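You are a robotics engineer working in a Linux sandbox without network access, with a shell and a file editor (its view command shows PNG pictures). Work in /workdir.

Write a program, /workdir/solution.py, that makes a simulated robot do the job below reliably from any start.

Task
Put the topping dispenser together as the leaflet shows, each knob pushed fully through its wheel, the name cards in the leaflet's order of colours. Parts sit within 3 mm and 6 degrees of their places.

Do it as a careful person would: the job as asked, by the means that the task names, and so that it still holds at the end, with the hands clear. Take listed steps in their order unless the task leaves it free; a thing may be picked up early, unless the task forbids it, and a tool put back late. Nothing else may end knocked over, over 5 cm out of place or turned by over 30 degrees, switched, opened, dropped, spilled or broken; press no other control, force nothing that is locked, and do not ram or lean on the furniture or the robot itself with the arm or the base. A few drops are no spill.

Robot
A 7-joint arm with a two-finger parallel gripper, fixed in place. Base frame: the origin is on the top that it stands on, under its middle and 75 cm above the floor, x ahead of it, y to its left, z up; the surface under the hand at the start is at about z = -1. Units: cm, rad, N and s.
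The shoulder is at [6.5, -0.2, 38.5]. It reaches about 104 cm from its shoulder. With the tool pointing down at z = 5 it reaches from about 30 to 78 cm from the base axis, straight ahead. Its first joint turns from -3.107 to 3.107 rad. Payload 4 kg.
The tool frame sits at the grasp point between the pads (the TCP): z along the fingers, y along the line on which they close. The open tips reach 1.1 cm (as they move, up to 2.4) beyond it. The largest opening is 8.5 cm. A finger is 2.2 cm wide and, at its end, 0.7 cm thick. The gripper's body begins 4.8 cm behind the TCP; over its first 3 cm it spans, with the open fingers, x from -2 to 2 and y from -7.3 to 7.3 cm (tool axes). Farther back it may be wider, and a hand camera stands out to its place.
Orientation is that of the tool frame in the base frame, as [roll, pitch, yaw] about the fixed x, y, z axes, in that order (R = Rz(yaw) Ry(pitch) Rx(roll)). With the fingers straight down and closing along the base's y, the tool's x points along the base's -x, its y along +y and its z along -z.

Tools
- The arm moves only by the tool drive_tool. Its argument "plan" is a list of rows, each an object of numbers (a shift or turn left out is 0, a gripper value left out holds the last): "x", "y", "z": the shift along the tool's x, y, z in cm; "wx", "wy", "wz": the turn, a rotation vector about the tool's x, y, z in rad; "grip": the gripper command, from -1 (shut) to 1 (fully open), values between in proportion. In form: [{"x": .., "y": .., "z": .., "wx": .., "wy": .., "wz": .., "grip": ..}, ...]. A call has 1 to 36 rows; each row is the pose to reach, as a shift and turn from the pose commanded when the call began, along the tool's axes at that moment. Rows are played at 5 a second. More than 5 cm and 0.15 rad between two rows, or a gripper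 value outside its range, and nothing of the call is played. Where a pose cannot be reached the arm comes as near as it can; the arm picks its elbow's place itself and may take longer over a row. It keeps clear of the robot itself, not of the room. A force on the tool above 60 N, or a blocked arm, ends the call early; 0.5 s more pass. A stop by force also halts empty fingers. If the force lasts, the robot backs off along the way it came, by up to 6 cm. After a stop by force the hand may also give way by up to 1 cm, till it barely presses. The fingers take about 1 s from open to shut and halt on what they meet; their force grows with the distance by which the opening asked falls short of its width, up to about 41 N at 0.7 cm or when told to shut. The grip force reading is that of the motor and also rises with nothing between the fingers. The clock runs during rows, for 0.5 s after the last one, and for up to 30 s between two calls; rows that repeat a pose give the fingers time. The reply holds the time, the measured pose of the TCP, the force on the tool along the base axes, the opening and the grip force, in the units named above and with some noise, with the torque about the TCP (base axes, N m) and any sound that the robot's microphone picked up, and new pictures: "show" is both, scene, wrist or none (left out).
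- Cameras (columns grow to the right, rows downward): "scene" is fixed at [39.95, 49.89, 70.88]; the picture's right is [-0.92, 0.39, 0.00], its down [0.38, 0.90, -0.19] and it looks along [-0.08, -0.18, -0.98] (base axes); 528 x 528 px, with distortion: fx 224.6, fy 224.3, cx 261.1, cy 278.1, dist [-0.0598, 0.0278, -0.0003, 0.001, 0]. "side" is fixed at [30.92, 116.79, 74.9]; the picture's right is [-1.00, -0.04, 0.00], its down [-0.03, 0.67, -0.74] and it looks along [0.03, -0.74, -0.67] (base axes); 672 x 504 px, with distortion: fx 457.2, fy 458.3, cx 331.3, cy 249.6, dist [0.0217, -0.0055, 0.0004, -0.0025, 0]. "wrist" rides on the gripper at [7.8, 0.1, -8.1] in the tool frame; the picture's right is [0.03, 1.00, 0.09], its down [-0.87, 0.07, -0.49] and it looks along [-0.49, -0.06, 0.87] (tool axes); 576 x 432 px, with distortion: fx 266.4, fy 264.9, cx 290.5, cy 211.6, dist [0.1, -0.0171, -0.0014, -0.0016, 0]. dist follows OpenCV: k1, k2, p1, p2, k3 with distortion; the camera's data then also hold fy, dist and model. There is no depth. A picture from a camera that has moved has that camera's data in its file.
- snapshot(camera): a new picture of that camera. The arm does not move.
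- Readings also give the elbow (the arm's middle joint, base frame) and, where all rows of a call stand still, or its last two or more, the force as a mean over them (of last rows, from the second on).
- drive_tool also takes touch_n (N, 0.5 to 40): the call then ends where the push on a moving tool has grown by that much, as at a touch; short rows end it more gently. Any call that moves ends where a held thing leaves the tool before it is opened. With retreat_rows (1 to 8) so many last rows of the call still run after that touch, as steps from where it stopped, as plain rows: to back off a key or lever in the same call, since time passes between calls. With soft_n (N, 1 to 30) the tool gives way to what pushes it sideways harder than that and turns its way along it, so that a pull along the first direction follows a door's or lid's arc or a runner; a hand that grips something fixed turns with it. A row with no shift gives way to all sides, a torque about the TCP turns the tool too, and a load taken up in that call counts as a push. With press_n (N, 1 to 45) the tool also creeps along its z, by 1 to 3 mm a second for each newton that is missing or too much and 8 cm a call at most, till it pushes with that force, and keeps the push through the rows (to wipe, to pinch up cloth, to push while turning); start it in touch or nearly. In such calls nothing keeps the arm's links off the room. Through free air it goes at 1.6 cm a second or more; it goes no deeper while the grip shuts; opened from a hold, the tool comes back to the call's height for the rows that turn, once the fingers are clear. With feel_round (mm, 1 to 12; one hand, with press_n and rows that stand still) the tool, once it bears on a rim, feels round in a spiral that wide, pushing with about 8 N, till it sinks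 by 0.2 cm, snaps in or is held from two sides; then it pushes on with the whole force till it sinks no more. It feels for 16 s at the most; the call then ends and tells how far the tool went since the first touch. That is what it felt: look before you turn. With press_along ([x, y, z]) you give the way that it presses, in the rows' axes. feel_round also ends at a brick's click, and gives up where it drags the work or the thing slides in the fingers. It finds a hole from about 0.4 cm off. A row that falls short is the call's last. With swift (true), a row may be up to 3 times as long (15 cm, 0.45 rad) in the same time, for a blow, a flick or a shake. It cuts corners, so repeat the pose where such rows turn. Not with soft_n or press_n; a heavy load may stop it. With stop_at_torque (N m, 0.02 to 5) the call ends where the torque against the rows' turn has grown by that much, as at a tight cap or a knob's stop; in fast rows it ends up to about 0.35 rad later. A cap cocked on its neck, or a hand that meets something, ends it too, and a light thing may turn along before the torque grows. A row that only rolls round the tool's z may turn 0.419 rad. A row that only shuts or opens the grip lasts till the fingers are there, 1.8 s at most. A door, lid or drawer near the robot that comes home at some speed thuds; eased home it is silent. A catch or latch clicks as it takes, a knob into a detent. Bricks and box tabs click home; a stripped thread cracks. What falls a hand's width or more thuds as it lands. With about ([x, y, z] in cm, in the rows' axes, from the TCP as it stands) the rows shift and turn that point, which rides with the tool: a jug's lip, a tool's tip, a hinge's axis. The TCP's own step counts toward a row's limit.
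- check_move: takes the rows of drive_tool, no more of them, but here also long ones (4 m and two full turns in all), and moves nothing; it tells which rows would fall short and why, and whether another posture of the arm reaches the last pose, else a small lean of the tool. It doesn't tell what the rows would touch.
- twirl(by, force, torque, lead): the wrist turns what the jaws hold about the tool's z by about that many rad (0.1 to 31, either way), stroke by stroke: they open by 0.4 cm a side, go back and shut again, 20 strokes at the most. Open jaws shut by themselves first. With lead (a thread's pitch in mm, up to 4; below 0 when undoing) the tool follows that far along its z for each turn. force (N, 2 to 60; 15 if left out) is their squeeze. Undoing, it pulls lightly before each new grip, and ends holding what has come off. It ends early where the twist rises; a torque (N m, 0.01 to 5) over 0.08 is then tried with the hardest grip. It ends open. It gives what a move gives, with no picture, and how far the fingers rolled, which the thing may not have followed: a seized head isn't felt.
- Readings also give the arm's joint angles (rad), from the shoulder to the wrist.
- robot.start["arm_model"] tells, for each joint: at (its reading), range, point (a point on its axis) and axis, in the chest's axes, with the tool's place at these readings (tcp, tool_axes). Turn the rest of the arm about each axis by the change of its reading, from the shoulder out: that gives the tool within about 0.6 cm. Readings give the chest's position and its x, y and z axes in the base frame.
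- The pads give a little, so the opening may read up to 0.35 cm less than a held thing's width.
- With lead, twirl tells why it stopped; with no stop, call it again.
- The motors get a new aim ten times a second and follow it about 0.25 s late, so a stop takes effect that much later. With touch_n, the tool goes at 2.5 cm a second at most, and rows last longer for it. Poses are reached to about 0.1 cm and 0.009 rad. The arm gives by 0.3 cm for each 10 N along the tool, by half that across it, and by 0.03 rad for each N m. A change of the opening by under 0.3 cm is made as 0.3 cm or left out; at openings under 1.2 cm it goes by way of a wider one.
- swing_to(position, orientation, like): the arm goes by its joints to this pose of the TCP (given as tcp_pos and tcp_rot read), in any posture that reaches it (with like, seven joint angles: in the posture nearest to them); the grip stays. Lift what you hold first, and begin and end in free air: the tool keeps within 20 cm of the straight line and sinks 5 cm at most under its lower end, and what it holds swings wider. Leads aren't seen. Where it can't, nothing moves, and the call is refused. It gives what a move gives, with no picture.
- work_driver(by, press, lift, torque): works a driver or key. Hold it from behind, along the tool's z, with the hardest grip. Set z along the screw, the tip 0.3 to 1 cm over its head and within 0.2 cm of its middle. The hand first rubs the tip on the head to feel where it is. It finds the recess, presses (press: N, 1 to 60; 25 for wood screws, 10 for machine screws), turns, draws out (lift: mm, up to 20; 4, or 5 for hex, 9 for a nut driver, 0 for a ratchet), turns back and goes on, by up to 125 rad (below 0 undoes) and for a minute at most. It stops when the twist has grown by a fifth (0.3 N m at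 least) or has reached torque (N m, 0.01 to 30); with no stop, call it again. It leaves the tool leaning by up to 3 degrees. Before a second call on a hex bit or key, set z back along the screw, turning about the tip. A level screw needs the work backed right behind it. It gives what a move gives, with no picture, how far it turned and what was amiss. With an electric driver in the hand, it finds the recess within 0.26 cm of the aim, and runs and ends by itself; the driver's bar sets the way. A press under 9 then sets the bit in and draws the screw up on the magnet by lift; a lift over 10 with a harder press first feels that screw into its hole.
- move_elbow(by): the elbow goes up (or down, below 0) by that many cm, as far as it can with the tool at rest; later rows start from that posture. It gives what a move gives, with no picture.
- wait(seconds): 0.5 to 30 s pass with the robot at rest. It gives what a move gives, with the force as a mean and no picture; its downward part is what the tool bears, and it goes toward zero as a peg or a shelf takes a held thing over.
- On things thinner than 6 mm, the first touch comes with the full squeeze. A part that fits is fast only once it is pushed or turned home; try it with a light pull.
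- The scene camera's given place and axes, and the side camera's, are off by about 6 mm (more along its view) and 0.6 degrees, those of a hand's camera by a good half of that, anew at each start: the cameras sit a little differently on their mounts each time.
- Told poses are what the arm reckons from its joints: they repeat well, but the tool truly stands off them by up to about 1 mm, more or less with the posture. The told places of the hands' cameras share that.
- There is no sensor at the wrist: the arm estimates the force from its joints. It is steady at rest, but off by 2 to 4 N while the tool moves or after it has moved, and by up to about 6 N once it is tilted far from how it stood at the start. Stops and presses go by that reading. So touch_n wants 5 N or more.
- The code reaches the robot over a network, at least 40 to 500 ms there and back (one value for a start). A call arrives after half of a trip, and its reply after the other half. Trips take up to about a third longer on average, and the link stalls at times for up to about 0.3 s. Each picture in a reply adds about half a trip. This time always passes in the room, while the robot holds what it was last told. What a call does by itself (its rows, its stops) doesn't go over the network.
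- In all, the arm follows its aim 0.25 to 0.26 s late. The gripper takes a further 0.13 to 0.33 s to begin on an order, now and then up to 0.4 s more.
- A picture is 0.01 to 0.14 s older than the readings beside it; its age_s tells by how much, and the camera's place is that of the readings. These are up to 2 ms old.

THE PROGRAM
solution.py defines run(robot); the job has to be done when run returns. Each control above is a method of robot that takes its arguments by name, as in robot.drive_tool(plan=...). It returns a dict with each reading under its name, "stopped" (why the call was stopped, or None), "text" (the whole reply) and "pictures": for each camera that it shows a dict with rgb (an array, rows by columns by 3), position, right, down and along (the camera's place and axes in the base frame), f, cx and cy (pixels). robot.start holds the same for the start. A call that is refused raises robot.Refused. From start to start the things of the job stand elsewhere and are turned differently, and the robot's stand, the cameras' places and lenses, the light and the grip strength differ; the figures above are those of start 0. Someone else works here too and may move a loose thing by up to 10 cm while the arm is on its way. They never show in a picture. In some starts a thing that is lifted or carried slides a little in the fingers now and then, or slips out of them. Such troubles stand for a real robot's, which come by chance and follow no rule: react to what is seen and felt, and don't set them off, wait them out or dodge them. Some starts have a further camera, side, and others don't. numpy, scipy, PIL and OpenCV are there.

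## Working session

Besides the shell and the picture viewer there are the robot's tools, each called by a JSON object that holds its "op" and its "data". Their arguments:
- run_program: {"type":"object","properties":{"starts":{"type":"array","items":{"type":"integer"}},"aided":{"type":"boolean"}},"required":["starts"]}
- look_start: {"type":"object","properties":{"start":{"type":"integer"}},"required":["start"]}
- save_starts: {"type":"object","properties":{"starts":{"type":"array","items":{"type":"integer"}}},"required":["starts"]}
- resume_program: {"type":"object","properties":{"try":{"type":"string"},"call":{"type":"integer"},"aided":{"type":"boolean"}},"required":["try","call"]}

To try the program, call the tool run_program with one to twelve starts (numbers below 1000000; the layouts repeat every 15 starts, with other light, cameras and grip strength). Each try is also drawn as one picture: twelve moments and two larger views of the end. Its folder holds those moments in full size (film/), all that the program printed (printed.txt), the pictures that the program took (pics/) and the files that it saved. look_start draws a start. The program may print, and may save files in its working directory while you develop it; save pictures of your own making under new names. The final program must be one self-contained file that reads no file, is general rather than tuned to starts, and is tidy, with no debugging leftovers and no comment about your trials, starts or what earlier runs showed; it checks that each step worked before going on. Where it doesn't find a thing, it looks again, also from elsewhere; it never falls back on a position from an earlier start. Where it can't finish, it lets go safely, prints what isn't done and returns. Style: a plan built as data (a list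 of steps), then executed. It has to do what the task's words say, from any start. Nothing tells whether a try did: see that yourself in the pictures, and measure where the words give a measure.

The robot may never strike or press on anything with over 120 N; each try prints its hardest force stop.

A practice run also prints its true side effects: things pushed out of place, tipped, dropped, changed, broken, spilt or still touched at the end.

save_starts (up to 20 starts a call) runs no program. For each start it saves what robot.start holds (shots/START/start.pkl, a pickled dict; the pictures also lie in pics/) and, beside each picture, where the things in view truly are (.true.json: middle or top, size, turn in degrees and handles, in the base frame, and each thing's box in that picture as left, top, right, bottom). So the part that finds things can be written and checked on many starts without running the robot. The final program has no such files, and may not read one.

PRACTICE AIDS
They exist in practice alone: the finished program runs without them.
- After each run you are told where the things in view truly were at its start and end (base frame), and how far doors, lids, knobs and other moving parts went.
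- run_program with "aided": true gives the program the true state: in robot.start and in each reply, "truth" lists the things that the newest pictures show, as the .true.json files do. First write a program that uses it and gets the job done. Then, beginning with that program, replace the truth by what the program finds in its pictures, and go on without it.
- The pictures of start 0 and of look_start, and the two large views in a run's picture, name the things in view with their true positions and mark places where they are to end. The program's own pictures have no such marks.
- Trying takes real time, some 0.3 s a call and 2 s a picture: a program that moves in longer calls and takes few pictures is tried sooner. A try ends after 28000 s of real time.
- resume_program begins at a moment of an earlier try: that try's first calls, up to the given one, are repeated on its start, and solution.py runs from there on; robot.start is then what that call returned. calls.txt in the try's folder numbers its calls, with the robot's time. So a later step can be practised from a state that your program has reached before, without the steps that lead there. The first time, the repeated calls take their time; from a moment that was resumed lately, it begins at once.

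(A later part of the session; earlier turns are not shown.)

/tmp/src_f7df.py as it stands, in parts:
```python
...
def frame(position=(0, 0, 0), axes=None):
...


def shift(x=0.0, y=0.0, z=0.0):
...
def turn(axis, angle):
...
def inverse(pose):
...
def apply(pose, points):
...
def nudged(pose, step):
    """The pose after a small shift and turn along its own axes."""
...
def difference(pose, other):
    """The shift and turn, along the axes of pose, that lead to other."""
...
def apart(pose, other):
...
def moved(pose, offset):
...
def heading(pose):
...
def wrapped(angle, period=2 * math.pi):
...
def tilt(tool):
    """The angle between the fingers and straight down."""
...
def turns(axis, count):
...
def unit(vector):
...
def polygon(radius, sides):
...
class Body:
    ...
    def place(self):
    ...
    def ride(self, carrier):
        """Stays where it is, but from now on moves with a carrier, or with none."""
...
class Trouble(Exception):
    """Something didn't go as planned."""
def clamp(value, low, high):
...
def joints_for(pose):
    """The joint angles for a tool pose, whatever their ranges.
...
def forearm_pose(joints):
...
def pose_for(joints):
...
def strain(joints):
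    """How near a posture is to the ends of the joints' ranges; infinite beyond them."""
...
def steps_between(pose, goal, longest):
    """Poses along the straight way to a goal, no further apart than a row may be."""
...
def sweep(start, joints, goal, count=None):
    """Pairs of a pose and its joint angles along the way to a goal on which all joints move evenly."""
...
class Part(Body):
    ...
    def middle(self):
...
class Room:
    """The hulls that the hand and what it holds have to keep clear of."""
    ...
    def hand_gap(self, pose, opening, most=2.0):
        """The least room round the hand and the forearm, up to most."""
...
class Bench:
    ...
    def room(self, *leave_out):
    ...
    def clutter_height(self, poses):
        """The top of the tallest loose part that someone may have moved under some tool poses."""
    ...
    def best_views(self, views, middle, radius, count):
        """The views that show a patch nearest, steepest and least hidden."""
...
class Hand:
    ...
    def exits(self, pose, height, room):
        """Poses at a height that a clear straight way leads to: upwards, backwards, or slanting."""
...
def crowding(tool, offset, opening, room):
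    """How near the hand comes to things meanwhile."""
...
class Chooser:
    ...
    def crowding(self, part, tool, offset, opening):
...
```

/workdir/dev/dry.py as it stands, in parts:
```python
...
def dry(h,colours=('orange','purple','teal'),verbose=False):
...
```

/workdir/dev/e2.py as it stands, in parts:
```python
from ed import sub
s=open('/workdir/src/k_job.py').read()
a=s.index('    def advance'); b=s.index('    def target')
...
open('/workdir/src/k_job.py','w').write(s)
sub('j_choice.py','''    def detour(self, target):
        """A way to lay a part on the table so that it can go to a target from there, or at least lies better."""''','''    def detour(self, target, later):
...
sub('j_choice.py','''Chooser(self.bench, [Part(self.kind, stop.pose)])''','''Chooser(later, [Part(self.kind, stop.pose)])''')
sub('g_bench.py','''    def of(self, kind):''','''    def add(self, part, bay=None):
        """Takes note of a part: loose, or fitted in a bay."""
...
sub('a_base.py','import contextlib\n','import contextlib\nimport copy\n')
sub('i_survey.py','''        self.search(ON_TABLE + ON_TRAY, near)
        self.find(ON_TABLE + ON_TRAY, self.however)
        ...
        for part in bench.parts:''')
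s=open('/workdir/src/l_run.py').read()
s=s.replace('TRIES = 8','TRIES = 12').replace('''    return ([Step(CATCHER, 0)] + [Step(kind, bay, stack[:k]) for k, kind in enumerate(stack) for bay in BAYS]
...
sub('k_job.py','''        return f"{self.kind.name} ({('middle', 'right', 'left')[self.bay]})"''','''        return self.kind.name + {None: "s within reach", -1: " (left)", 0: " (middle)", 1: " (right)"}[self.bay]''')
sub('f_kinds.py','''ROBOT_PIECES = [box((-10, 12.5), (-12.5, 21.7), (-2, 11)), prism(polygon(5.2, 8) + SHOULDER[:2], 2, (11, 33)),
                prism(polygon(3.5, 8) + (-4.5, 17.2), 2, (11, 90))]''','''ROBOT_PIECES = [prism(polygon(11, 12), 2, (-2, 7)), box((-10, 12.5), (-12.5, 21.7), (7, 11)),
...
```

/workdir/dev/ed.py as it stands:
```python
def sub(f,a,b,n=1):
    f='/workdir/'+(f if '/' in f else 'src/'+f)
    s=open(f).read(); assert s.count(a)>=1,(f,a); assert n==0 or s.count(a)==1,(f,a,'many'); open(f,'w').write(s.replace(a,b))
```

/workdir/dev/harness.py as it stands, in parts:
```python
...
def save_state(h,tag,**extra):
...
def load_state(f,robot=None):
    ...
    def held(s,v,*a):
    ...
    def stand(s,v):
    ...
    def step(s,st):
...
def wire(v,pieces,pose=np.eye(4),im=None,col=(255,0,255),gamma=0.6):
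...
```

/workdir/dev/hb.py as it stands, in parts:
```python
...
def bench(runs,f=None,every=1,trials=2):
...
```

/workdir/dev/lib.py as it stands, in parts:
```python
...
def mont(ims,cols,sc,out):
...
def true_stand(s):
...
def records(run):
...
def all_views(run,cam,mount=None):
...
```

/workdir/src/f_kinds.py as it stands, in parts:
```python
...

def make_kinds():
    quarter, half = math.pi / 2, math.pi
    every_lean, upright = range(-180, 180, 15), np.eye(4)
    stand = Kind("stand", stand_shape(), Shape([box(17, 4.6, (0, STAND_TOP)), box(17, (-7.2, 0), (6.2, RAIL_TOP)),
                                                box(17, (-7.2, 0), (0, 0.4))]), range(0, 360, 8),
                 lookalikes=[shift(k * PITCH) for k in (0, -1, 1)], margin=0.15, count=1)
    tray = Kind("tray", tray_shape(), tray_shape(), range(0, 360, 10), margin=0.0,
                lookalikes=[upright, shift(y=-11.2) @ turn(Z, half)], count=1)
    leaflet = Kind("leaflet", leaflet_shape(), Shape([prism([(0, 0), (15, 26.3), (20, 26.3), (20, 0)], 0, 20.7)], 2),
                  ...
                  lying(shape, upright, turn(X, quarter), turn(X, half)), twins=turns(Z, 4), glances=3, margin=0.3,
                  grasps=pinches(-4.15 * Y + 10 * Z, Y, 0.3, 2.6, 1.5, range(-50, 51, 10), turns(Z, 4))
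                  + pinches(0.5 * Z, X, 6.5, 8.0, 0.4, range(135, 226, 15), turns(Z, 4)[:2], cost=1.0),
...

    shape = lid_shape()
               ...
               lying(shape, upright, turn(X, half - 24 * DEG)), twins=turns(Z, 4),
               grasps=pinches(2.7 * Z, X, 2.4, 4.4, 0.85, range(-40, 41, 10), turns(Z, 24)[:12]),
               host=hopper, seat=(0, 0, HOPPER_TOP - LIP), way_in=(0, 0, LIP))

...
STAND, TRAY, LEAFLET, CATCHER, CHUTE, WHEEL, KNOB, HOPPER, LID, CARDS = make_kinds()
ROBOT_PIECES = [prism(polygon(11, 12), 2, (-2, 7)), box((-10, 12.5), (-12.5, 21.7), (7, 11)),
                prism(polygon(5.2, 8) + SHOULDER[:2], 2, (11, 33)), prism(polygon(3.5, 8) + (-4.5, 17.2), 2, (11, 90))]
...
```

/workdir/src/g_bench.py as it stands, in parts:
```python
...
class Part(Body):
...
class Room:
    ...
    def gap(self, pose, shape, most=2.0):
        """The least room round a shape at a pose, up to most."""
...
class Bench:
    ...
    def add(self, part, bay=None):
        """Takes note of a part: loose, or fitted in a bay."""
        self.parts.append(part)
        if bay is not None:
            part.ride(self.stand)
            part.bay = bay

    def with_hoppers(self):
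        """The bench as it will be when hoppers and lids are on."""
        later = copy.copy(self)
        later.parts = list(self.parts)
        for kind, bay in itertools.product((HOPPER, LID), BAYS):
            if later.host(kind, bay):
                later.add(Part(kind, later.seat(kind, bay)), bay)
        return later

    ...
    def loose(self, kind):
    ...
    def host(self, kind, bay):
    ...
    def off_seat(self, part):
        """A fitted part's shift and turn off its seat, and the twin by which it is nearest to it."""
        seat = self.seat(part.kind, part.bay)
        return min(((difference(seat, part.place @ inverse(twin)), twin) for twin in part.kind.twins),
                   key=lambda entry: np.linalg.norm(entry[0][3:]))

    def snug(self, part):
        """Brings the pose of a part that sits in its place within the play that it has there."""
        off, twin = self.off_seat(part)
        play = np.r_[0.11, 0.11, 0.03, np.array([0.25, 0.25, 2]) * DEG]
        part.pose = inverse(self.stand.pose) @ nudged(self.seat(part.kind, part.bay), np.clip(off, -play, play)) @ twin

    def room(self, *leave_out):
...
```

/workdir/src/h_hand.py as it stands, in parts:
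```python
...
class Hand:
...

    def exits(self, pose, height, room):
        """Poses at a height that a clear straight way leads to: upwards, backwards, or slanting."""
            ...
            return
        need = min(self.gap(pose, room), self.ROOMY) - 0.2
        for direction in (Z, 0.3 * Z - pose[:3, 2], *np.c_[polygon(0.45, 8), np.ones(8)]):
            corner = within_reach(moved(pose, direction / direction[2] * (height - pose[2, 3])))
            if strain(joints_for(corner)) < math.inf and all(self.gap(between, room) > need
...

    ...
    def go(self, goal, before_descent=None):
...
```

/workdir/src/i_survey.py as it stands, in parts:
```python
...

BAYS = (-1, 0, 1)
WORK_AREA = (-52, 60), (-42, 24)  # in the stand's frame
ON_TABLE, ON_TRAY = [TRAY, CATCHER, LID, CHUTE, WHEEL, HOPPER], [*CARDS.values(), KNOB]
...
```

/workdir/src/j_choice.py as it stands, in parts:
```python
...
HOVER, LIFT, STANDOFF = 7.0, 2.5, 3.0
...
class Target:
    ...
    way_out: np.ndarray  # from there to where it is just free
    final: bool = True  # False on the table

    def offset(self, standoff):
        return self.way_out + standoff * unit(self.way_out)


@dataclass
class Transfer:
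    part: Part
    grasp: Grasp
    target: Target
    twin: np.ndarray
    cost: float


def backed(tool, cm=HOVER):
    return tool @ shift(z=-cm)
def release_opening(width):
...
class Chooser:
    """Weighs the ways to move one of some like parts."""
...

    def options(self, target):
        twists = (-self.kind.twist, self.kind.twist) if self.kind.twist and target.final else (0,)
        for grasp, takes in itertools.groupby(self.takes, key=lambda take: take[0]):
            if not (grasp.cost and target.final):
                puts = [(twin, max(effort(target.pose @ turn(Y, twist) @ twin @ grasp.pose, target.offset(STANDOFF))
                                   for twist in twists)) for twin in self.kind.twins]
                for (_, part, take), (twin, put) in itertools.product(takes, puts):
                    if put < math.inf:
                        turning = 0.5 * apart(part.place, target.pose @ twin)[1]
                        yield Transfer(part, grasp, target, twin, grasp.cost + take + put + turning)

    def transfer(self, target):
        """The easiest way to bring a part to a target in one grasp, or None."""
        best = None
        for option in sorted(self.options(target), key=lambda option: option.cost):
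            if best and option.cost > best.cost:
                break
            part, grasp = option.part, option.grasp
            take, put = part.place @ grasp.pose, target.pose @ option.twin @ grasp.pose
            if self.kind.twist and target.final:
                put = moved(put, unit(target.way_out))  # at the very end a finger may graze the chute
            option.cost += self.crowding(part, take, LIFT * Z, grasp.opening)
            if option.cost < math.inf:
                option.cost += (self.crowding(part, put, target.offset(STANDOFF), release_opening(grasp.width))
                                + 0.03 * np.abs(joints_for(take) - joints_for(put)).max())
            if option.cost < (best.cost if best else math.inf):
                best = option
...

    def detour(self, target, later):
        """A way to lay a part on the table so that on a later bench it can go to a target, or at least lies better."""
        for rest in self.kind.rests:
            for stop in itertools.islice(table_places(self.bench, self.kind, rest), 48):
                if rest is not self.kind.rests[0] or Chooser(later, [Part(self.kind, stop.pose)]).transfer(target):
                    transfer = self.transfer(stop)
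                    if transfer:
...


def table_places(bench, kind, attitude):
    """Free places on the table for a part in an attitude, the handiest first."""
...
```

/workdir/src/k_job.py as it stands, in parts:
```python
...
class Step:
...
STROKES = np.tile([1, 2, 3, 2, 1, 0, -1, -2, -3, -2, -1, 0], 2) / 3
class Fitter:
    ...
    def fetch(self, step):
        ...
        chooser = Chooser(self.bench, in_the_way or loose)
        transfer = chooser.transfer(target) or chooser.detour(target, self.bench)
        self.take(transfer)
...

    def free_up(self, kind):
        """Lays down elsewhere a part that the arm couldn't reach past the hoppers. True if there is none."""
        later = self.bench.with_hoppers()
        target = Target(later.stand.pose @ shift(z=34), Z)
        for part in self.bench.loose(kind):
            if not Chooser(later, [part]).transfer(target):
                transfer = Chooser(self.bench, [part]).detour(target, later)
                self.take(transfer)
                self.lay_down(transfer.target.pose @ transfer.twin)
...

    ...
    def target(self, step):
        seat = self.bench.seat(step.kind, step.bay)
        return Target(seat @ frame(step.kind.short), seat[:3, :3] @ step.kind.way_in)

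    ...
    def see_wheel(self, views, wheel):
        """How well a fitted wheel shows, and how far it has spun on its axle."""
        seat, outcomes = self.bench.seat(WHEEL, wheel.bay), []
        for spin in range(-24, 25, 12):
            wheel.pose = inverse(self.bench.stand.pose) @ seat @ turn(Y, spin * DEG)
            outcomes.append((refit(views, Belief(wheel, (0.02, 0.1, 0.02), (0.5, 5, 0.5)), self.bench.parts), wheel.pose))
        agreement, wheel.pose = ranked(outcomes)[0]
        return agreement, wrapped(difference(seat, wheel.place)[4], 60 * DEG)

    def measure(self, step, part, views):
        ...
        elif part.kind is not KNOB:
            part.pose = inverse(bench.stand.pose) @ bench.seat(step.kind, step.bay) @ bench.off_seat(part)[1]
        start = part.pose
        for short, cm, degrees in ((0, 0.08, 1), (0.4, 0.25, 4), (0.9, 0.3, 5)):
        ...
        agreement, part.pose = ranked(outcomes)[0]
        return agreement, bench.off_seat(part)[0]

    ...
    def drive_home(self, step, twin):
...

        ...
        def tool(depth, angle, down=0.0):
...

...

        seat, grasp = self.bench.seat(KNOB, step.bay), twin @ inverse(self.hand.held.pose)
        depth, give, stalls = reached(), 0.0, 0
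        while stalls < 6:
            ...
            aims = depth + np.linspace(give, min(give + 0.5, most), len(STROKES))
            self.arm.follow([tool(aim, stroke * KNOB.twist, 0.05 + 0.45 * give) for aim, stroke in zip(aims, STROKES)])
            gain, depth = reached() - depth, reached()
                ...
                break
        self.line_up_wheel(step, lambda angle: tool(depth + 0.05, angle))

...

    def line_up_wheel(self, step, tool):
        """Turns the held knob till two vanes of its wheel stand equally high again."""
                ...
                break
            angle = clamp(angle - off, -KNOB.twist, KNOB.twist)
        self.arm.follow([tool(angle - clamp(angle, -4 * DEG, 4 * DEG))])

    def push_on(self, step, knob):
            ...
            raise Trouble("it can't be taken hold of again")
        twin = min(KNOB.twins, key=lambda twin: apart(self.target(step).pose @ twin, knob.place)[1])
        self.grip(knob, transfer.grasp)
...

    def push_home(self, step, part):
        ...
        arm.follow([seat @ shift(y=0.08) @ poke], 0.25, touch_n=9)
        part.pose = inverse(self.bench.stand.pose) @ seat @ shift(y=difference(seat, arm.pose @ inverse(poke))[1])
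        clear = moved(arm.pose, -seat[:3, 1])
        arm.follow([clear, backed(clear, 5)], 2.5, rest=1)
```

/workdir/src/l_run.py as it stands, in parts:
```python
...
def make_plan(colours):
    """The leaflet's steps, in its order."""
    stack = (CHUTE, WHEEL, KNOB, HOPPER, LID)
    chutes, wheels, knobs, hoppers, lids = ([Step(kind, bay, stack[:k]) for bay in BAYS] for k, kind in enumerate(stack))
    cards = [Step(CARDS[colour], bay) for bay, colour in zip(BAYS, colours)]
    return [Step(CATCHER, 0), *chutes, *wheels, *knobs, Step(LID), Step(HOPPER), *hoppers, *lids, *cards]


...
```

View /workdir/v/a.png

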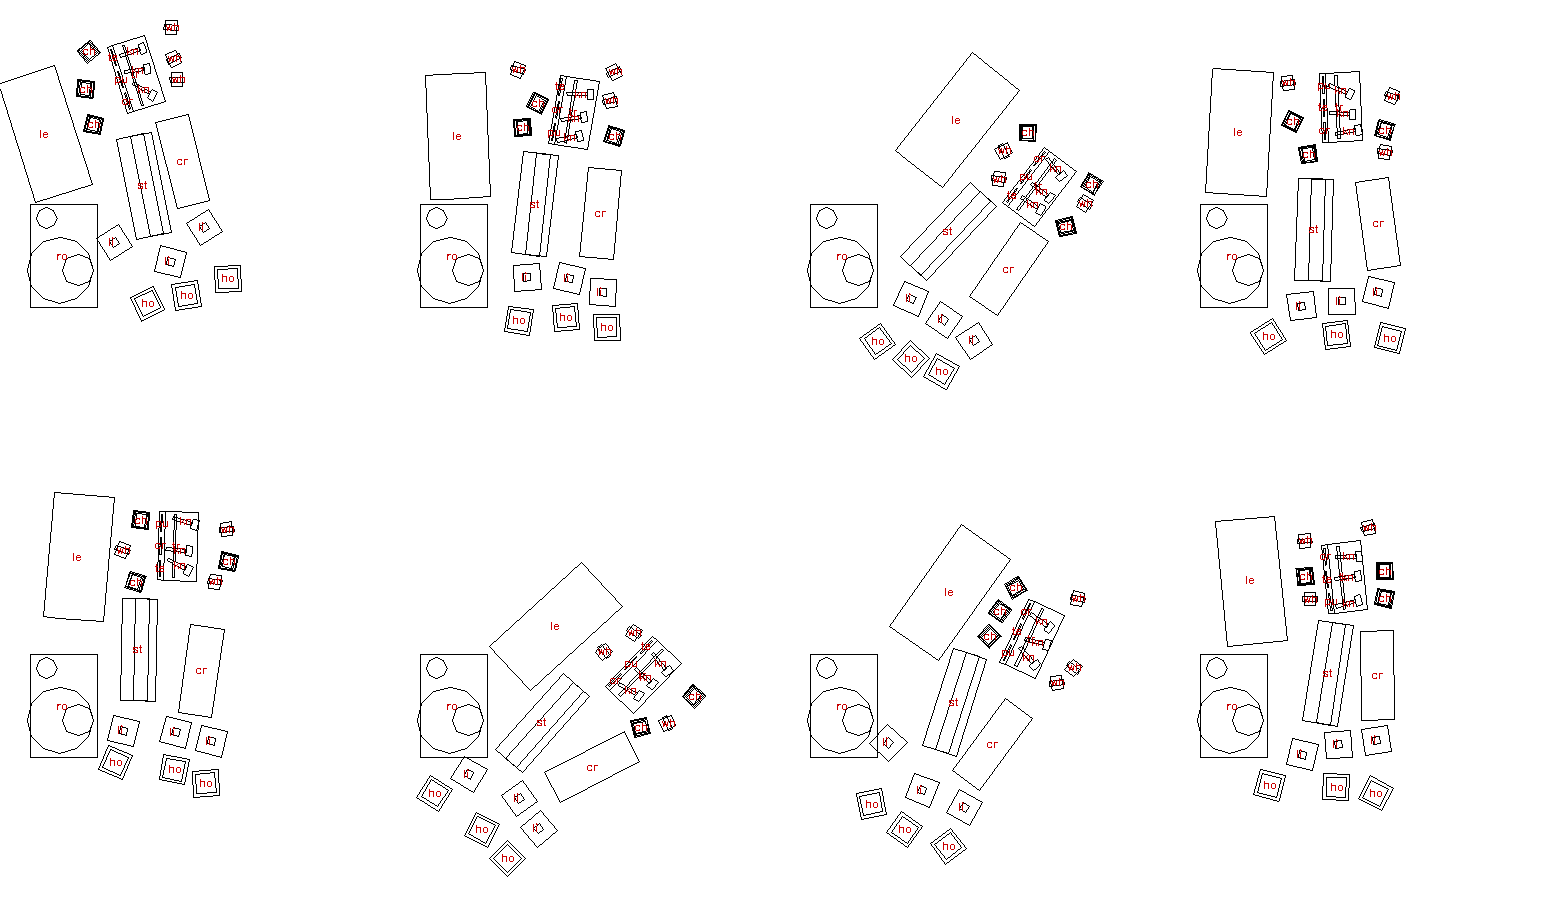

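```bash
cd /workdir/dev; cat >> t48.py <<'E'
for k in (0,.5,.8,1):
    pose=moved(pm,off*k); j=joints_for(pose); print(pose[:3,3],j,apply(forearm_pose(j), np.outer([0,FOREARM], Z)).ravel(),pose_for(j)[:3,3])
L,=B.of(LEAFLET); print(L.corners)
print(B.stand.pose)
E
python t48.py | sed 's/np.float..//g' | tail -16
```

```text
[38.24  25.315 15.222] [ 0.666  0.618 -0.     1.967 -0.     0.557  0.147] [25.178 15.058 72.82  38.24  25.315 46.172] [38.24  25.315 15.222]
[35.081 28.305 15.222] [ 0.772  0.612 -0.     1.98  -0.     0.549  0.041] [23.336 16.873 72.955 35.081 28.305 46.172] [35.081 28.305 15.222]
[33.186 30.099 15.222] [ 0.836  0.612  0.     1.981 -0.     0.549 -0.023] [22.208 17.945 72.963 33.186 30.099 46.172] [33.186 30.099 15.222]
[31.922 31.295 15.222] [ 0.879  0.613  0.     1.978 -0.     0.55  -0.066] [21.448 18.65  72.937 31.922 31.295 46.172] [31.922 31.295 15.222]
[[34.066 27.472  0.072]
 [22.308 36.787 26.372]
 [18.388 39.891 26.372]
 [18.388 39.889  0.072]
 [59.77  59.925  0.069]
 [48.012 69.24  26.369]
 [44.093 72.345 26.369]
 [44.092 72.343  0.069]]
[[ 0.687 -0.726  0.    35.257]
 [ 0.726  0.687  0.    13.681]
 [ 0.     0.     1.    -0.068]
 [ 0.     0.     0.     1.   ]]
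```

```bash
cd /workdir/dev; cat > e3.py <<'E'
from ed import sub
sub('g_bench.py','''        """Takes note of a part: loose, or fitted in a bay."""
        self.parts.append(part)
        if bay is not None:
            part.ride(self.stand)
''','''        """Takes note of a part: loose, or fitted in a bay, with its frame turned as its seat's."""
        self.parts.append(part)
        if bay is not None:
            part.pose = part.pose @ nearest_twin(part.kind, part.place, self.seat(part.kind, bay))
            part.ride(self.stand)
''')
sub('g_bench.py','''        """A fitted part's shift and turn off its seat, and the twin by which it is nearest to it."""
        seat = self.seat(part.kind, part.bay)
        return min(((difference(seat, part.place @ inverse(twin)), twin) for twin in part.kind.twins),
                   key=lambda entry: np.linalg.norm(entry[0][3:]))
''','''        return difference(self.seat(part.kind, part.bay), part.place)

    def reseat(self, part, off=(0,) * 6):
        """Takes a fitted part to be off its seat by a shift and turn."""
        part.pose = inverse(self.stand.pose) @ nudged(self.seat(part.kind, part.bay), off)
''')
sub('g_bench.py','''        off, twin = self.off_seat(part)
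''','')
sub('g_bench.py','''        part.pose = inverse(self.stand.pose) @ nudged(self.seat(part.kind, part.bay), np.clip(off, -play, play)) @ twin
''','''        self.reseat(part, np.clip(self.off_seat(part), -play, play))
''')
sub('f_kinds.py','''def make_kinds():''','''def nearest_twin(kind, pose, goal):
    return min(kind.twins, key=lambda twin: apart(pose @ twin, goal)[1])


def make_kinds():''')
sub('k_job.py','''        seat, outcomes = self.bench.seat(WHEEL, wheel.bay), []
        for spin in range(-24, 25, 12):
            wheel.pose = inverse(self.bench.stand.pose) @ seat @ turn(Y, spin * DEG)
''','''        outcomes = []
        for spin in range(-24, 25, 12):
            self.bench.reseat(wheel, (0, 0, 0, 0, spin * DEG, 0))
''')
sub('k_job.py','wrapped(difference(seat, wheel.place)[4], 60 * DEG)','wrapped(self.bench.off_seat(wheel)[4], 60 * DEG)')
sub('k_job.py','''            part.pose = inverse(bench.stand.pose) @ bench.seat(step.kind, step.bay) @ bench.off_seat(part)[1]
''','''            bench.reseat(part)
''')
sub('k_job.py','bench.off_seat(part)[0]','bench.off_seat(part)')
sub('k_job.py','''min(KNOB.twins, key=lambda twin: apart(self.target(step).pose @ twin, knob.place)[1])''','''nearest_twin(KNOB, self.target(step).pose, knob.place)''')
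sub('k_job.py','''        part.pose = inverse(self.bench.stand.pose) @ seat @ shift(y=difference(seat, arm.pose @ inverse(poke))[1])
''','''        self.bench.reseat(part, difference(seat, arm.pose @ inverse(poke)) * (0, 1, 0, 0, 0, 0))
''')
sub('k_job.py','''chooser.detour(target, self.bench)''','''chooser.detour(lambda part: Chooser(self.bench, [part]).transfer(target))''')
sub('k_job.py','''        later = self.bench.with_hoppers()
        target = Target(later.stand.pose @ shift(z=34), Z)
        for part in self.bench.loose(kind):
            if not Chooser(later, [part]).transfer(target):
                transfer = Chooser(self.bench, [part]).detour(target, later)
''','''        def reachable(part):
            return Chooser(self.bench.with_hoppers(), [part]).transfer(Target(part.place, 0.3 * Z))

        for part in self.bench.loose(kind):
            if not reachable(part):
                transfer = Chooser(self.bench, [part]).detour(reachable)
''')
sub('j_choice.py','''    def detour(self, target, later):
        """A way to lay a part on the table so that on a later bench it can go to a target, or at least lies better."""
        for rest in self.kind.rests:
            for stop in itertools.islice(table_places(self.bench, self.kind, rest), 48):
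                if rest is not self.kind.rests[0] or Chooser(later, [Part(self.kind, stop.pose)]).transfer(target):
''','''    def detour(self, suits):
        """A way to lay a part on the table so that it suits, or else on a face from which it can be turned so."""
        for rest in self.kind.rests:
            for stop in itertools.islice(table_places(self.bench, self.kind, rest), 48):
                if rest is not self.kind.rests[0] or suits(Part(self.kind, stop.pose)):
''')
sub('h_hand.py','''        need = min(self.gap(pose, room), self.ROOMY) - 0.2
        for direction in (Z, 0.3 * Z - pose[:3, 2], *np.c_[polygon(0.45, 8), np.ones(8)]):
            corner''','''        slants = np.c_[np.vstack([polygon(0.45, 8), polygon(0.9, 8)]), np.ones(16)]
        needs = np.unique(np.minimum(self.gap(pose, room), (self.ROOMY, 0.4)))[::-1] - 0.2
        for need, direction in itertools.product(needs, (Z, 0.3 * Z - pose[:3, 2], *slants)):
            corner''')
E
python e3.py; python dry.py 030_start0 030_start1 031_start3{2,3,4,6,7}
```

```text
030_start0 [27. 28.] 101 crum0.5 chut0.3 chut0.2 chut0.8 whee0.9 whee2.4 whee3.2 lay-wheel whee0.6 knob1.4 knob1.7 knob4.8 FAIL lids within reach no grasp brings it there [[48.0, 14.0], [18.0, 9.0], [37.0, 3.0]] 12s
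030_start1 [27. 22.] 84 crum0.6 chut0.8 chut0.1 chut0.2 whee1.2 whee1.5 whee2.4 knob3.8 knob1.9 knob1.8 hopp0.1 hopp0.1 hopp0.4 lid0.1 lid0.1 lid0.9 oran2.5 purp2.1 teal3.4 5s
031_start32 [35. 14.] 47 crum0.6 chut1.3 chut0.9 chut3.8 whee1.5 whee0.9 whee1.9 knob5.5 knob1.8 knob1.3 hopp0.1 hopp0.2 hopp0.3 lid0.1 lid0.2 lid1.0 oran4.0 purp3.0 teal1.7 5s
031_start33 [27. 13.] 88 crum0.5 chut0.7 chut0.7 chut0.2 whee1.2 whee0.9 whee2.9 knob1.6 knob1.9 knob1.8 hopp0.2 hopp0.1 hopp0.8 lid0.2 lid0.1 lid0.7 oran2.3 purp4.4 teal1.6 5s
031_start34 [25. 23.] 89 crum0.5 chut0.9 chut0.2 chut0.9 whee1.1 whee0.8 whee5.6 knob5.5 knob1.9 knob1.6 hopp0.1 hopp0.1 hopp1.3 lid0.1 lid0.2 lid1.4 oran2.8 purp3.7 teal1.6 5s
031_start36 [37.  6.] 72 crum0.7 chut0.4 chut0.3 chut0.4 whee1.0 whee1.5 whee5.3 knob1.0 knob1.5 knob1.6 lid3.5 lay-lid FAIL lids within reach there is no clear way for the hand [[27.0, -23.0], [42.0, -29.0]] 3s
031_start37 [31. 16.] 81 crum0.6 chut0.5 chut0.1 chut0.1 whee0.9 whee0.7 whee1.3 knob1.7 knob1.7 knob1.5 hopp0.1 hopp0.2 hopp0.4 lid0.1 lid0.2 lid0.7 oran2.4 purp2.9 teal1.6 5s
```

```bash
cd /workdir/dev; grep -h "take lid" ../runs/030_start0/log.txt; cat > t48.py <<'E'
from dry import *
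import dry as D; mp=make_plan; D.make_plan=lambda c:mp(c)[:10]
for run in ('030_start0','031_start36'):
    h,S=load_state(f'/workdir/runs/{run}/mine/step0.pkl'); B=h.bench; dry(h)
    p=min(B.loose(LID),key=lambda p:math.hypot(*p.middle[:2])); C=Chooser(B,[p]); print(run,p.middle,len(C.takes))
    for g,_,e in sorted(C.takes,key=lambda t:t[2])[:10]:
        t=p.place@g.pose; print(round(tilt(t)/DEG),t[:2,2].round(1),t[:2,0].round(1),joints_for(t).round(1),round(e,1),round(C.crowding(p,t,LIFT*Z,g.opening),1),[ (q.kind.name,round(float(Room([q],-9).hand_gap(t,4.4)),1)) for q in B.with_hoppers().parts if Room([q],-9).hand_gap(t,4.4)<0.5 and q is not p])
    for g,_,e in sorted(C.takes,key=lambda t:t[2])[:1]:
        t=moved(p.place@g.pose,LIFT*Z); print([joints_for(moved(t,k*Z)).round(1) for k in (0,5,10,20)])
E
python t48.py | sed 's/np.float..//g; s/array//g'
```

```text
[265 645s]  take lid [48.2 14.2 -1.2] tilt 0 w 2.4
[283 682s]  take lid [36.9  2.7 -1.1] tilt 0 w 2.4
[301 723s]  take lid [18.1  9.1 -1.2] tilt 40 w 2.4
030_start0 [18.117  9.129  0.474] 28
20 [-0.3 -0.2] [0.8 0.5] [ 0.6  1.  -0.   2.4  0.   0.1 -0.1] 0.8 inf [('stand', -0.4), ('chute', -1.7), ('wheel', -1.6), ('knob', -0.6), ('hopper', -4.4), ('lid', -4.7)]
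20 [-0.2 -0.3] [0.6 0.7] [ 0.8  1.   0.   2.4 -0.   0.1  0.1] 0.9 inf [('robot', 0.3), ('stand', -0.4), ('chute', -0.6), ('wheel', -1.8), ('knob', -1.7), ('hopper', -3.6), ('hopper', 0.1), ('lid', -3.9)]
20 [-0.3 -0.1] [0.9 0.3] [ 0.4  1.  -0.1  2.5 -0.   0.1 -0.2] 0.9 inf [('stand', -0.4), ('chute', 0.1), ('hopper', -4.0), ('lid', -4.2)]
20 [-0.2 -0.3] [0.4 0.8] [0.9 1.  0.1 2.5 0.  0.  0.2] 1.0 inf [('robot', -0.6), ('stand', -0.5), ('chute', -0.3), ('hopper', -3.7), ('hopper', 0.1), ('lid', -2.6)]
30 [-0.4 -0.3] [0.7 0.5] [ 0.6  1.  -0.   2.3 -0.   0.4 -0. ] 1.2 inf [('stand', -2.8), ('chute', -1.7), ('wheel', -1.3), ('knob', -0.3), ('hopper', -3.0), ('lid', -4.8), ('lid', 0.4)]
30 [-0.3 -0.4] [0.6 0.6] [0.8 1.  0.  2.3 0.1 0.4 0. ] 1.2 inf [('stand', -2.8), ('chute', -1.6), ('wheel', -1.4), ('knob', -0.9), ('hopper', -3.4), ('hopper', -0.8), ('lid', -4.6), ('lid', -0.8)]
30 [-0.5 -0.2] [0.8 0.2] [ 0.4  1.  -0.1  2.3 -0.1  0.4 -0.1] 1.2 inf [('stand', -2.8), ('chute', -0.8), ('wheel', -1.0), ('knob', -0.3), ('hopper', -4.3), ('lid', -4.6)]
30 [-0.2 -0.4] [0.4 0.8] [0.9 1.  0.1 2.3 0.1 0.4 0.1] 1.2 inf [('robot', 0.1), ('stand', -2.8), ('chute', -0.8), ('wheel', -0.4), ('hopper', -4.7), ('hopper', -2.7), ('lid', -4.7), ('lid', -3.1)]
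30 [-0.5 -0. ] [0.9 0. ] [ 0.2  1.  -0.1  2.3 -0.2  0.3 -0.1] 1.2 inf [('stand', -0.6), ('hopper', -2.0), ('lid', -1.5)]
30 [-0.1 -0.5] [0.2 0.8] [1.1 1.  0.1 2.3 0.2 0.3 0.2] 1.3 inf [('robot', -1.2), ('stand', -0.6), ('chute', 0.1), ('hopper', -2.3), ('hopper', -2.5), ('lid', -2.5), ('lid', -2.8)]
[([ 0.6,  0.9, -0. ,  2.5, -0. ,  0.2, -0.1]), ([ 0.6,  0.7, -0. ,  2.5, -0. ,  0.3, -0. ]), ([ 0.6,  0.5, -0. ,  2.4, -0. ,  0.5, -0. ]), ([ 0.6,  0.2, -0. ,  2.3, -0. ,  1. , -0. ])]
031_start36 [16.146 -7.654  1.36 ] 20
30 [-0.4  0.3] [ 0.6 -0.6] [-0.7  1.  -0.   2.3 -0.   0.3 -0. ] 1.2 inf [('robot', -0.6)]
30 [-0.4  0.2] [ 0.8 -0.4] [-0.5  1.   0.   2.4  0.   0.3  0. ] 1.2 0.8 [('robot', 0.3)]
30 [-0.3  0.4] [ 0.5 -0.7] [-0.9  1.  -0.1  2.4 -0.1  0.3 -0.1] 1.3 inf [('robot', -1.5)]
30 [-0.5  0.1] [ 0.8 -0.2] [-0.4  1.   0.1  2.4  0.1  0.3  0.1] 1.3 inf [('stand', -0.4), ('hopper', -1.2), ('lid', -1.4)]
30 [-0.1  0.5] [ 0.2 -0.8] [-1.1  1.  -0.1  2.4 -0.1  0.2 -0.2] 1.5 inf [('robot', -2.5)]
30 [-0.5 -0. ] [0.9 0. ] [-0.2  1.   0.1  2.4  0.1  0.2  0.2] 1.5 inf [('stand', -2.1), ('chute', -0.9), ('wheel', -0.2), ('knob', -0.2), ('hopper', -4.2), ('lid', -4.4)]
30 [-0.   0.5] [ 0.  -0.9] [-1.3  1.  -0.2  2.4 -0.   0.2 -0.4] 1.8 inf [('robot', -2.8), ('hopper', 0.4)]
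30 [-0.5 -0.1] [0.8 0.2] [ 0.1  1.   0.2  2.4 -0.   0.2  0.4] 1.8 inf [('stand', -1.8), ('chute', -1.0), ('wheel', -0.0), ('knob', 0.3), ('hopper', -4.1), ('hopper', 0.3), ('lid', -4.6), ('lid', 0.2)]
40 [-0.6  0.2] [ 0.7 -0.2] [-0.4  1.1 -0.   2.2  0.2  0.6 -0. ] 2.4 inf [('stand', -0.6), ('chute', 0.4), ('hopper', -2.6), ('lid', -2.7)]
40 [-0.6  0.3] [ 0.7 -0.4] [-0.6  1.1  0.   2.2  0.1  0.6 -0. ] 2.4 0.1 []
[([-0.7,  0.9, -0. ,  2.4, -0. ,  0.4, -0. ]), ([-0.7,  0.7, -0. ,  2.4, -0. ,  0.5,  0. ]), ([-0.7,  0.6, -0. ,  2.4, -0. ,  0.7, -0. ]), ([-0.7,  0.3, -0. ,  2.3, -0. ,  1.1, -0. ])]
```

```bash
cd /workdir/dev; cat > e4.py <<'E'
from ed import sub
sub('g_bench.py','''    def with_hoppers(self):
        """The bench as it will be when hoppers and lids are on."""
        later = copy.copy(self)
        later.parts = list(self.parts)
        for kind, bay in itertools.product((HOPPER, LID), BAYS):
            if later.host(kind, bay):
                later.add(Part(kind, later.seat(kind, bay)), bay)
''','''    def built_up(self):
        """The bench as it will be when the lids are on."""
        later = copy.copy(self)
        later.parts = [part for part in self.parts if part.kind not in STACK]
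        for kind, bay in itertools.product(STACK, BAYS):
            later.add(Part(kind, later.seat(kind, bay)), bay)
''')
sub('k_job.py','with_hoppers','built_up')
sub('i_survey.py','BAYS = (-1, 0, 1)\n','')
sub('f_kinds.py','ROBOT_PIECES = [','STACK, BAYS = (CHUTE, WHEEL, KNOB, HOPPER, LID), (-1, 0, 1)\nROBOT_PIECES = [')
sub('l_run.py','''    stack = (CHUTE, WHEEL, KNOB, HOPPER, LID)
''','')
sub('l_run.py','stack[:k]','STACK[:k]'); sub('l_run.py','enumerate(stack)','enumerate(STACK)')
sub('l_run.py','[Step(CATCHER, 0), *chutes, *wheels, *knobs, Step(LID), ','[Step(CATCHER, 0), Step(LID), *chutes, *wheels, *knobs, ')
sub('f_kinds.py','range(-40, 41, 10), turns(Z, 24)[:12])','range(-56, 57, 8), turns(Z, 36)[:18])')
E
python e4.py; python dry.py 030_start0 031_start36; cat > t49.py <<'E'
from dry import *
# where can a lid be taken: early (e), late (l), both (#)
for run in ('030_start0','031_start36'):
    h,S=load_state(f'/workdir/runs/{run}/mine/step0.pkl'); B=h.bench
    p=min(B.loose(LID),key=lambda p:math.hypot(*p.middle[:2])); L=B.built_up(); print(run,p.middle)
    for y in range(14,-20,-3):
        o=''
        for x in range(14,30,2):
            p.pose=frame((x,y,B.table))
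            if Room([B.stand],-9).gap(p.pose,LID.hull)<0.5 or math.hypot(x,y)<15.5: o+=' '; continue
            def ok(b):
                C=Chooser(b,[p]); return any(C.crowding(p,p.place@g.pose,LIFT*Z,g.opening)<math.inf for g,_,e in C.takes)
            o+='.el#'[ok(B)+2*ok(L)]
        print(f'{y:3d}',o)
E
python t49.py
```

```text
030_start0 [27. 28.] 101 crum0.5 chut0.3 chut0.2 chut0.8 whee0.9 whee2.4 whee3.2 lay-wheel whee0.6 knob1.4 knob1.7 knob4.8 hopp0.1 hopp0.1 hopp0.4 lid0.2 lid0.3 lid6.7 oran2.5 purp4.2 teal3.2 8s
031_start36 [37.  6.] 72 crum0.7 chut0.4 chut0.3 chut0.4 whee1.0 whee1.5 whee5.3 knob1.0 knob1.5 knob1.6 hopp0.2 hopp0.3 hopp0.4 lid0.1 lid0.1 lid2.7 FAIL lid (right) there is no clear way for the hand [] 6s
030_start0 [18.117  9.129  0.474]
 14 eee     
 11 .e#     
  8 e##     
  5  #######
  2  #######
 -1  #######
 -4  ####l#l
 -7 ll#lllll
-10 llllllll
-13 #####lll
-16 ######ll
-19 ########
031_start36 [16.146 -7.654  1.36 ]
 14 e###### 
 11 eee#### 
  8 ee##### 
  5  e####  
  2  e####  
 -1  e###   
 -4  e###   
 -7 .e###   
-10 e####   
-13 #####   
-16 ########
-19 ########
```

```bash
cd /workdir/dev; cat > t48.py <<'E'
from dry import *
h,S=load_state(f'/workdir/runs/031_start36/mine/step0.pkl'); B=h.bench; print(dry(h)); room=B.room(); p=h.arm.pose; print(p[:3,3],p[:3,2],h.gap(p,room),B.table)
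for ht in (8,13,18,24,30,36,44): print(ht,[c[:3,3].round(0).tolist() for c in h.exits(p,ht,room)][:5])
print([round(float(h.gap(moved(p,k*Z),room)),1) for k in range(-2,8)])
d,R=records('031_start36'); V=all_views('031_start36',h.camera)
vs=B.best_views([v for n,v in V.items() if n>300][:60],np.array([12.,-7,5]),5,12)[::3]
mont([wire(v,ROBOT_PIECES[:2]) for v in vs],2,1,'a.png')
E
python t48.py
```

```text
['FAIL lid (right) there is no clear way for the hand []']
[16.714 -7.908  6.299] [-0.373  0.165 -0.913] 0.5768234 -0.16109613112121857
8 [[18.0, -8.0, 8.0], [18.0, -8.0, 8.0], [18.0, -8.0, 8.0], [18.0, -8.0, 8.0], [17.0, -9.0, 8.0]]
13 []
18 []
24 []
30 []
36 []
44 []
[0.4, 0.7, 0.6, 0.6, 0.5, -0.3, -1.3, -2.3, -2.6, -2.6]
```

View /workdir/v/a.png

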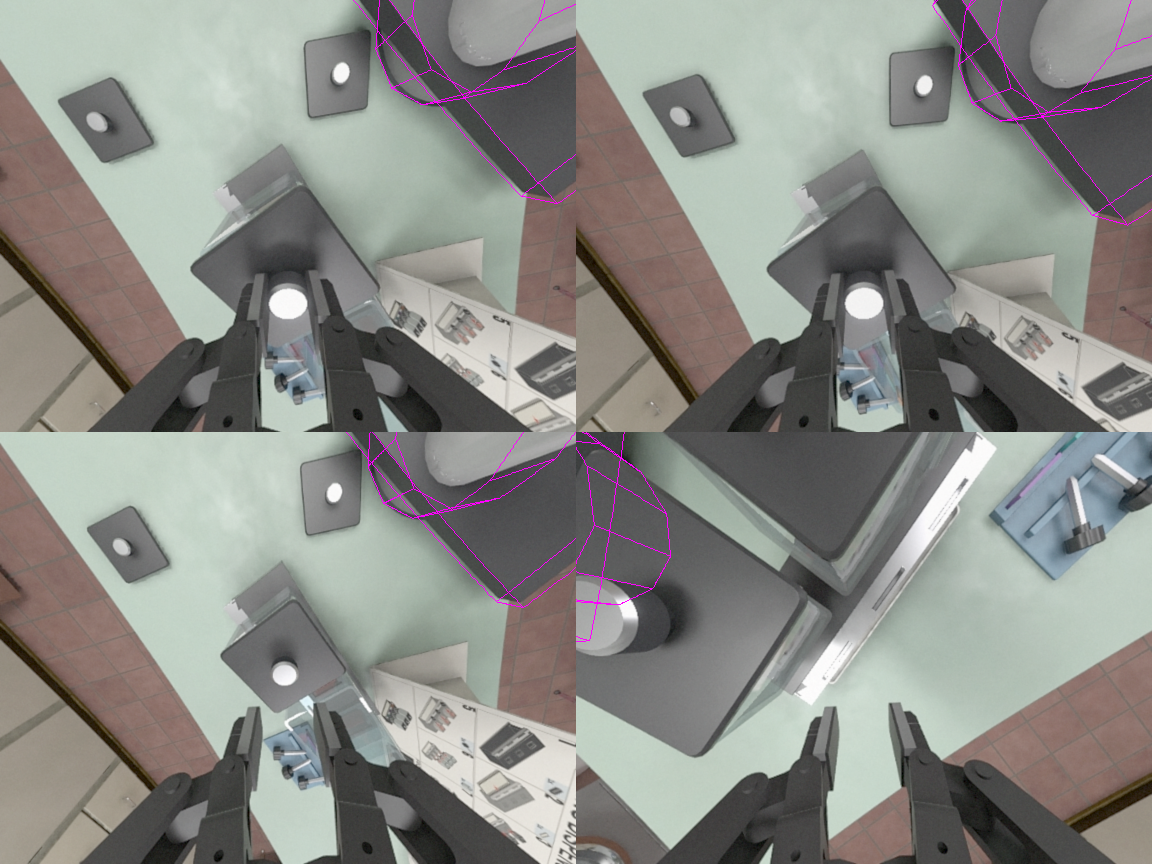

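```bash
cd /workdir/dev; cat > e5.py <<'E'
s=open('/workdir/src/h_hand.py').read()
a=s.index('    def exits'); b=s.index('    def go(')
s=s[:a]+'''    def open_ways(self, pose, offsets, room):
        """The poses at some offsets that a straight way leads to, the roomy ways first."""
        for need in np.unique(np.minimum(self.gap(pose, room), (self.ROOMY, 0.4)))[::-1] - 0.2:
            for end in (within_reach(moved(pose, offset)) for offset in offsets):
                if strain(joints_for(end)) < math.inf and all(self.gap(between, room) > need
                                                              for between in steps_between(pose, end, 2)):
                    yield end

    def exits(self, pose, height, room, count):
        """Up to count poses at a height that are reached upwards, backwards, or slanting."""
        if pose[2, 3] > height - 1:
            return [pose]
        ways = np.vstack([Z, 0.3 * Z - pose[:3, 2], np.c_[polygon(0.45, 8), np.ones(8)]])
        return list(itertools.islice(self.open_ways(pose, ways / ways[:, 2:] * (height - pose[2, 3]), room), count))

    def corners(self, start, goal, room):
        """The two corners of the lowest clear way between two poses that leads up, across and down; or None."""
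        now = self.arm.joints
        for height in (0, 8, 13, 18, 24, 30, 36, 44):
            for up, down in itertools.product(*(self.exits(pose, height, room, 1 + 2 * (height > 40)) for pose in (start, goal))):
                across = [pose for pose, _ in sweep(up, now if up is start else now + wrapped(joints_for(up) - now), down)]
                short = len(across) < 3
                need = min([self.ROOMY] + [self.gap(pose, room) for pose in (start, goal) if short]) - 0.2
                if (short or min(map(self.lowest, across)) > self.bench.clutter_height(across) + 0.7) and \\
                        all(self.gap(pose, room) > need for pose in across):
                    return up, down
        return None

    def route(self, goal):
        """The next corner and the last of a clear way to a pose. Under an overhang it leads aside first."""
        room = self.bench.room()
        corners = self.corners(self.arm.pose, goal, room)
        if corners:
            return corners
        for aside in self.open_ways(self.arm.pose, np.c_[polygon(4.5, 8), np.zeros(8)], room):
            if self.corners(aside, goal, room):
                return aside, None
        raise Trouble("there is no clear way for the hand")

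'''+s[b:]
open('/workdir/src/h_hand.py','w').write(s)
E
python e5.py; python dry.py 031_start36; cat > dryr.py <<'E'
from dry import *
seed=int(sys.argv[1]); rng=np.random.default_rng(seed); runs=[r for r in sorted(glob.glob('/workdir/runs/03*/mine/step0.pkl')+glob.glob('/workdir/runs/04*/mine/step0.pkl')) if '031_start35' not in r]; t0=time.time(); n=0
while time.time()-t0<float(sys.argv[2]):
    f=runs[rng.integers(len(runs))]; h,S=load_state(f); B=h.bench; s=rng.integers(15); st=true_stand(s); st[2,3]=B.table
    M=st@rest(*rng.normal(0,2,2),0,rng.normal(0,4))@inverse(B.stand.pose)
    for p in B.parts[1:]: p.pose=M@p.pose
    B.spots=[apply(M,(*q,0))[:2] for q in B.spots]
    if min(Room(B.parts[:1],-9).gap(p.pose,p.kind.hull) for p in B.parts[1:] if p.kind is not LEAFLET)<-0.3 or max(math.hypot(p.middle[0]-6,p.middle[1]) for p in B.parts)>88: continue
    n+=1; os.makedirs('/tmp/mine',exist_ok=True); os.chdir('/tmp'); save_state(h,f'dry{seed}_{n}'); o=dry(h)
    if o: print(f'{seed}_{n}',s,B.stand.pose[:2,3].round(),round(heading(B.stand.pose)/DEG),*o,flush=True)
print(n)
E
(python dryr.py 1 240 > /tmp/o1 2>&1 &) ; python dryr.py 2 240 > /tmp/o2 2>&1; sleep 20; cat /tmp/o1 /tmp/o2
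```

```text
031_start36 [37.  6.] 72 crum0.7 chut0.4 chut0.3 chut0.4 whee1.0 whee1.5 whee5.3 knob1.0 knob1.5 knob1.6 hopp0.2 hopp0.3 hopp0.4 lid0.1 lid0.1 lid2.7 oran4.0 purp2.7 teal1.8 7s
1_8 14 [19. 20.] 104 lay-knob lay-knob lay-knob lay-knob lay-knob lay-knob LOOP knob (left)
1_17 6 [39.  7.] 75 lay-wheel
1_22 7 [32. 19.] 81 FAIL lids within reach no grasp brings it there [[47.0, -2.0], [17.0, 4.0], [33.0, -8.0]]
1_25 12 [38.  2.] 40 lay-wheel
32
2_2 6 [36.  5.] 72 FAIL lids within reach no grasp brings it there [[26.0, -25.0], [40.0, -30.0], [15.0, -9.0]]
2_9 10 [38. -5.] 61 lay-wheel
2_13 8 [24. 26.] 109 lay-wheel
2_15 4 [27. 23.] 90 FAIL lids within reach no grasp brings it there [[45.0, 5.0], [15.0, 6.0], [32.0, -4.0]]
2_16 14 [19. 18.] 102 lay-knob lay-knob lay-knob lay-knob lay-knob lay-knob LOOP knob (left)
2_20 10 [35. -7.] 54 lay-lid lay-wheel
30
```

```bash
cd /workdir/dev; cat > e6.py <<'E'
from ed import sub
s=open('/workdir/src/j_choice.py').read()
a=s.index('    def options'); b=s.index('    def detour')
s=s[:a]+'''    def options(self, target):
        for grasp, takes in itertools.groupby(self.takes, key=lambda take: take[0]):
            if not (grasp.cost and target.final):
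                puts = [(twin, target.effort(twin @ grasp.pose)) for twin in self.kind.twins]
                for (_, part, take), (twin, put) in itertools.product(takes, puts):
                    if put < math.inf:
                        turning = 0.5 * apart(part.place, target.pose @ twin)[1]
                        yield Transfer(part, grasp, target, twin, grasp.cost + take + put + turning)

    def transfer(self, target):
        """The easiest way to bring a part to a target in one grasp, or None."""
        best = None
        for option in sorted(self.options(target), key=lambda option: option.cost):
            if best and option.cost > best.cost:
                break
            part, grasp = option.part, option.grasp
            option.cost += self.crowding(part, part.place @ grasp.pose, LIFT * Z, grasp.opening)
            if option.cost < math.inf:
                puts = target.tools(option.twin @ grasp.pose, 0.55)
                option.cost += (max(self.crowding(part, put, target.offset(STANDOFF), release_opening(grasp.width)) for put in puts)
                                + 0.03 * np.abs(joints_for(part.place @ grasp.pose) - joints_for(puts[0])).max())
            if option.cost < (best.cost if best else math.inf):
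                best = option
        return best

'''+s[b:]
s=s.replace('''    final: bool = True  # False on the table
''','''    final: bool = True  # False on the table
    twist: float = 0.0
''').replace('''        return self.way_out + standoff * unit(self.way_out)
''','''        return self.way_out + standoff * unit(self.way_out)

    def tools(self, grasp, share):
        """The tool's pose there; with a twist, the two at a share of it, just before a finger grazes the host."""
        if not self.twist:
            return [self.pose @ grasp]
        return [self.pose @ shift(y=-1) @ turn(Y, side * share * self.twist) @ grasp for side in (-1, 1)]

    def effort(self, grasp):
        """How awkward a grasp is there. Part of the twist will do, at a cost."""
        return min(cost + max(effort(tool, self.offset(STANDOFF)) for tool in self.tools(grasp, share))
                   for share, cost in ((1, 0), (0.55, 5))[:1 + bool(self.twist)])
''')
open('/workdir/src/j_choice.py','w').write(s)
sub('k_job.py','seat[:3, :3] @ step.kind.way_in)','seat[:3, :3] @ step.kind.way_in, twist=step.kind.twist)')
sub('k_job.py','''        seat, grasp = self.bench.seat(KNOB, step.bay), twin @ inverse(self.hand.held.pose)
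''','''        def free(angle):
            return strain(joints_for(tool(-1, angle))) < math.inf and room.hand_gap(tool(-1, angle), self.arm.opening) > 0.05

        seat, grasp, room = self.bench.seat(KNOB, step.bay), twin @ inverse(self.hand.held.pose), self.bench.room()
        ends = [[0, *itertools.takewhile(free, np.linspace(0, side * KNOB.twist, 12)[1:])][-1] for side in (-1, 1)]
        strokes = np.interp(STROKES, (-1, 0, 1), (ends[0], 0, ends[1]))
''')
sub('k_job.py','''tool(aim, stroke * KNOB.twist, 0.05 + 0.45 * give) for aim, stroke in zip(aims, STROKES)''','''tool(aim, stroke, 0.05 + 0.45 * give) for aim, stroke in zip(aims, strokes)''')
sub('k_job.py','lambda angle: tool(depth + 0.05, angle))','lambda angle: tool(depth + 0.05, angle), ends)')
sub('k_job.py','def line_up_wheel(self, step, tool)','def line_up_wheel(self, step, tool, ends)')
sub('k_job.py','clamp(angle - off, -KNOB.twist, KNOB.twist)','clamp(angle - off, *ends)')
E
python e6.py; cat > t49.py <<'E'
from dry import *
import dry as D; mp=make_plan; D.make_plan=lambda c:mp(c)[:8]
h,S=load_state(f'/workdir/runs/031_start33/mine/step0.pkl'); B=h.bench; dry(h); F=Fitter(h); P0=[(p,p.pose) for p in B.parts[1:] if p.on is None]; s0=B.stand.pose
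for s in range(15):
    o=[]
    for dx in (0,-1,-2,-3,-4):
        st=moved(true_stand(s),dx*X); st[2,3]=B.table; M=st@inverse(s0)
        for p,q in P0: p.pose=M@q
        tg=F.target(Step(KNOB,-1)); t=Chooser(B,B.loose(KNOB)).transfer(tg)
        o.append(f'{t.cost:4.1f}/{tilt(tg.pose@t.twin@t.grasp.pose)/DEG:2.0f}' if t else '   -   ')
    print(s,round(np.linalg.norm(apply(tg.pose,KNOB_HEAD*Y)[:2]-(2,0)),1),*o)
E
python t49.py
```

```text
0 33.0  1.5/ 0  1.5/ 0  1.5/ 0  1.7/ 0  1.8/ 0
1 27.2  4.7/20  5.3/20  5.2/20  5.2/20  6.5/30
2 25.6  5.3/20  6.5/30  6.5/30  6.5/30  6.5/30
3 25.4  1.6/ 0  1.7/ 0  1.9/ 0  2.6/10  8.5/40
4 26.9  4.7/20  5.3/20  5.2/20  5.2/20  6.5/30
5 23.5  2.0/ 0  2.7/10  2.8/10  8.5/40 11.1/40
6 32.7  1.1/ 0  1.1/ 0  1.1/ 0  1.2/ 0  1.2/ 0
7 29.0  1.5/ 0  1.7/ 0  1.8/ 0  1.9/10  2.6/10
8 32.4  1.1/ 0  1.2/ 0  1.2/ 0  1.3/ 0  1.3/ 0
9 21.7  6.5/30  8.5/40  8.5/40  8.5/40  8.5/40
10 33.3  1.0/ 0  1.0/ 0  1.1/ 0  1.1/ 0  1.2/ 0
11 33.5  1.0/ 0  1.1/ 0  1.0/ 0  1.1/ 0  1.1/ 0
12 25.1  5.2/20  6.5/30  6.5/30  6.5/30  6.5/30
13 29.8  1.2/ 0  1.2/ 0  1.2/ 0  1.3/ 0  1.3/ 0
14 25.3  1.7/ 0  1.8/10  2.8/10  2.9/10  8.5/40
```

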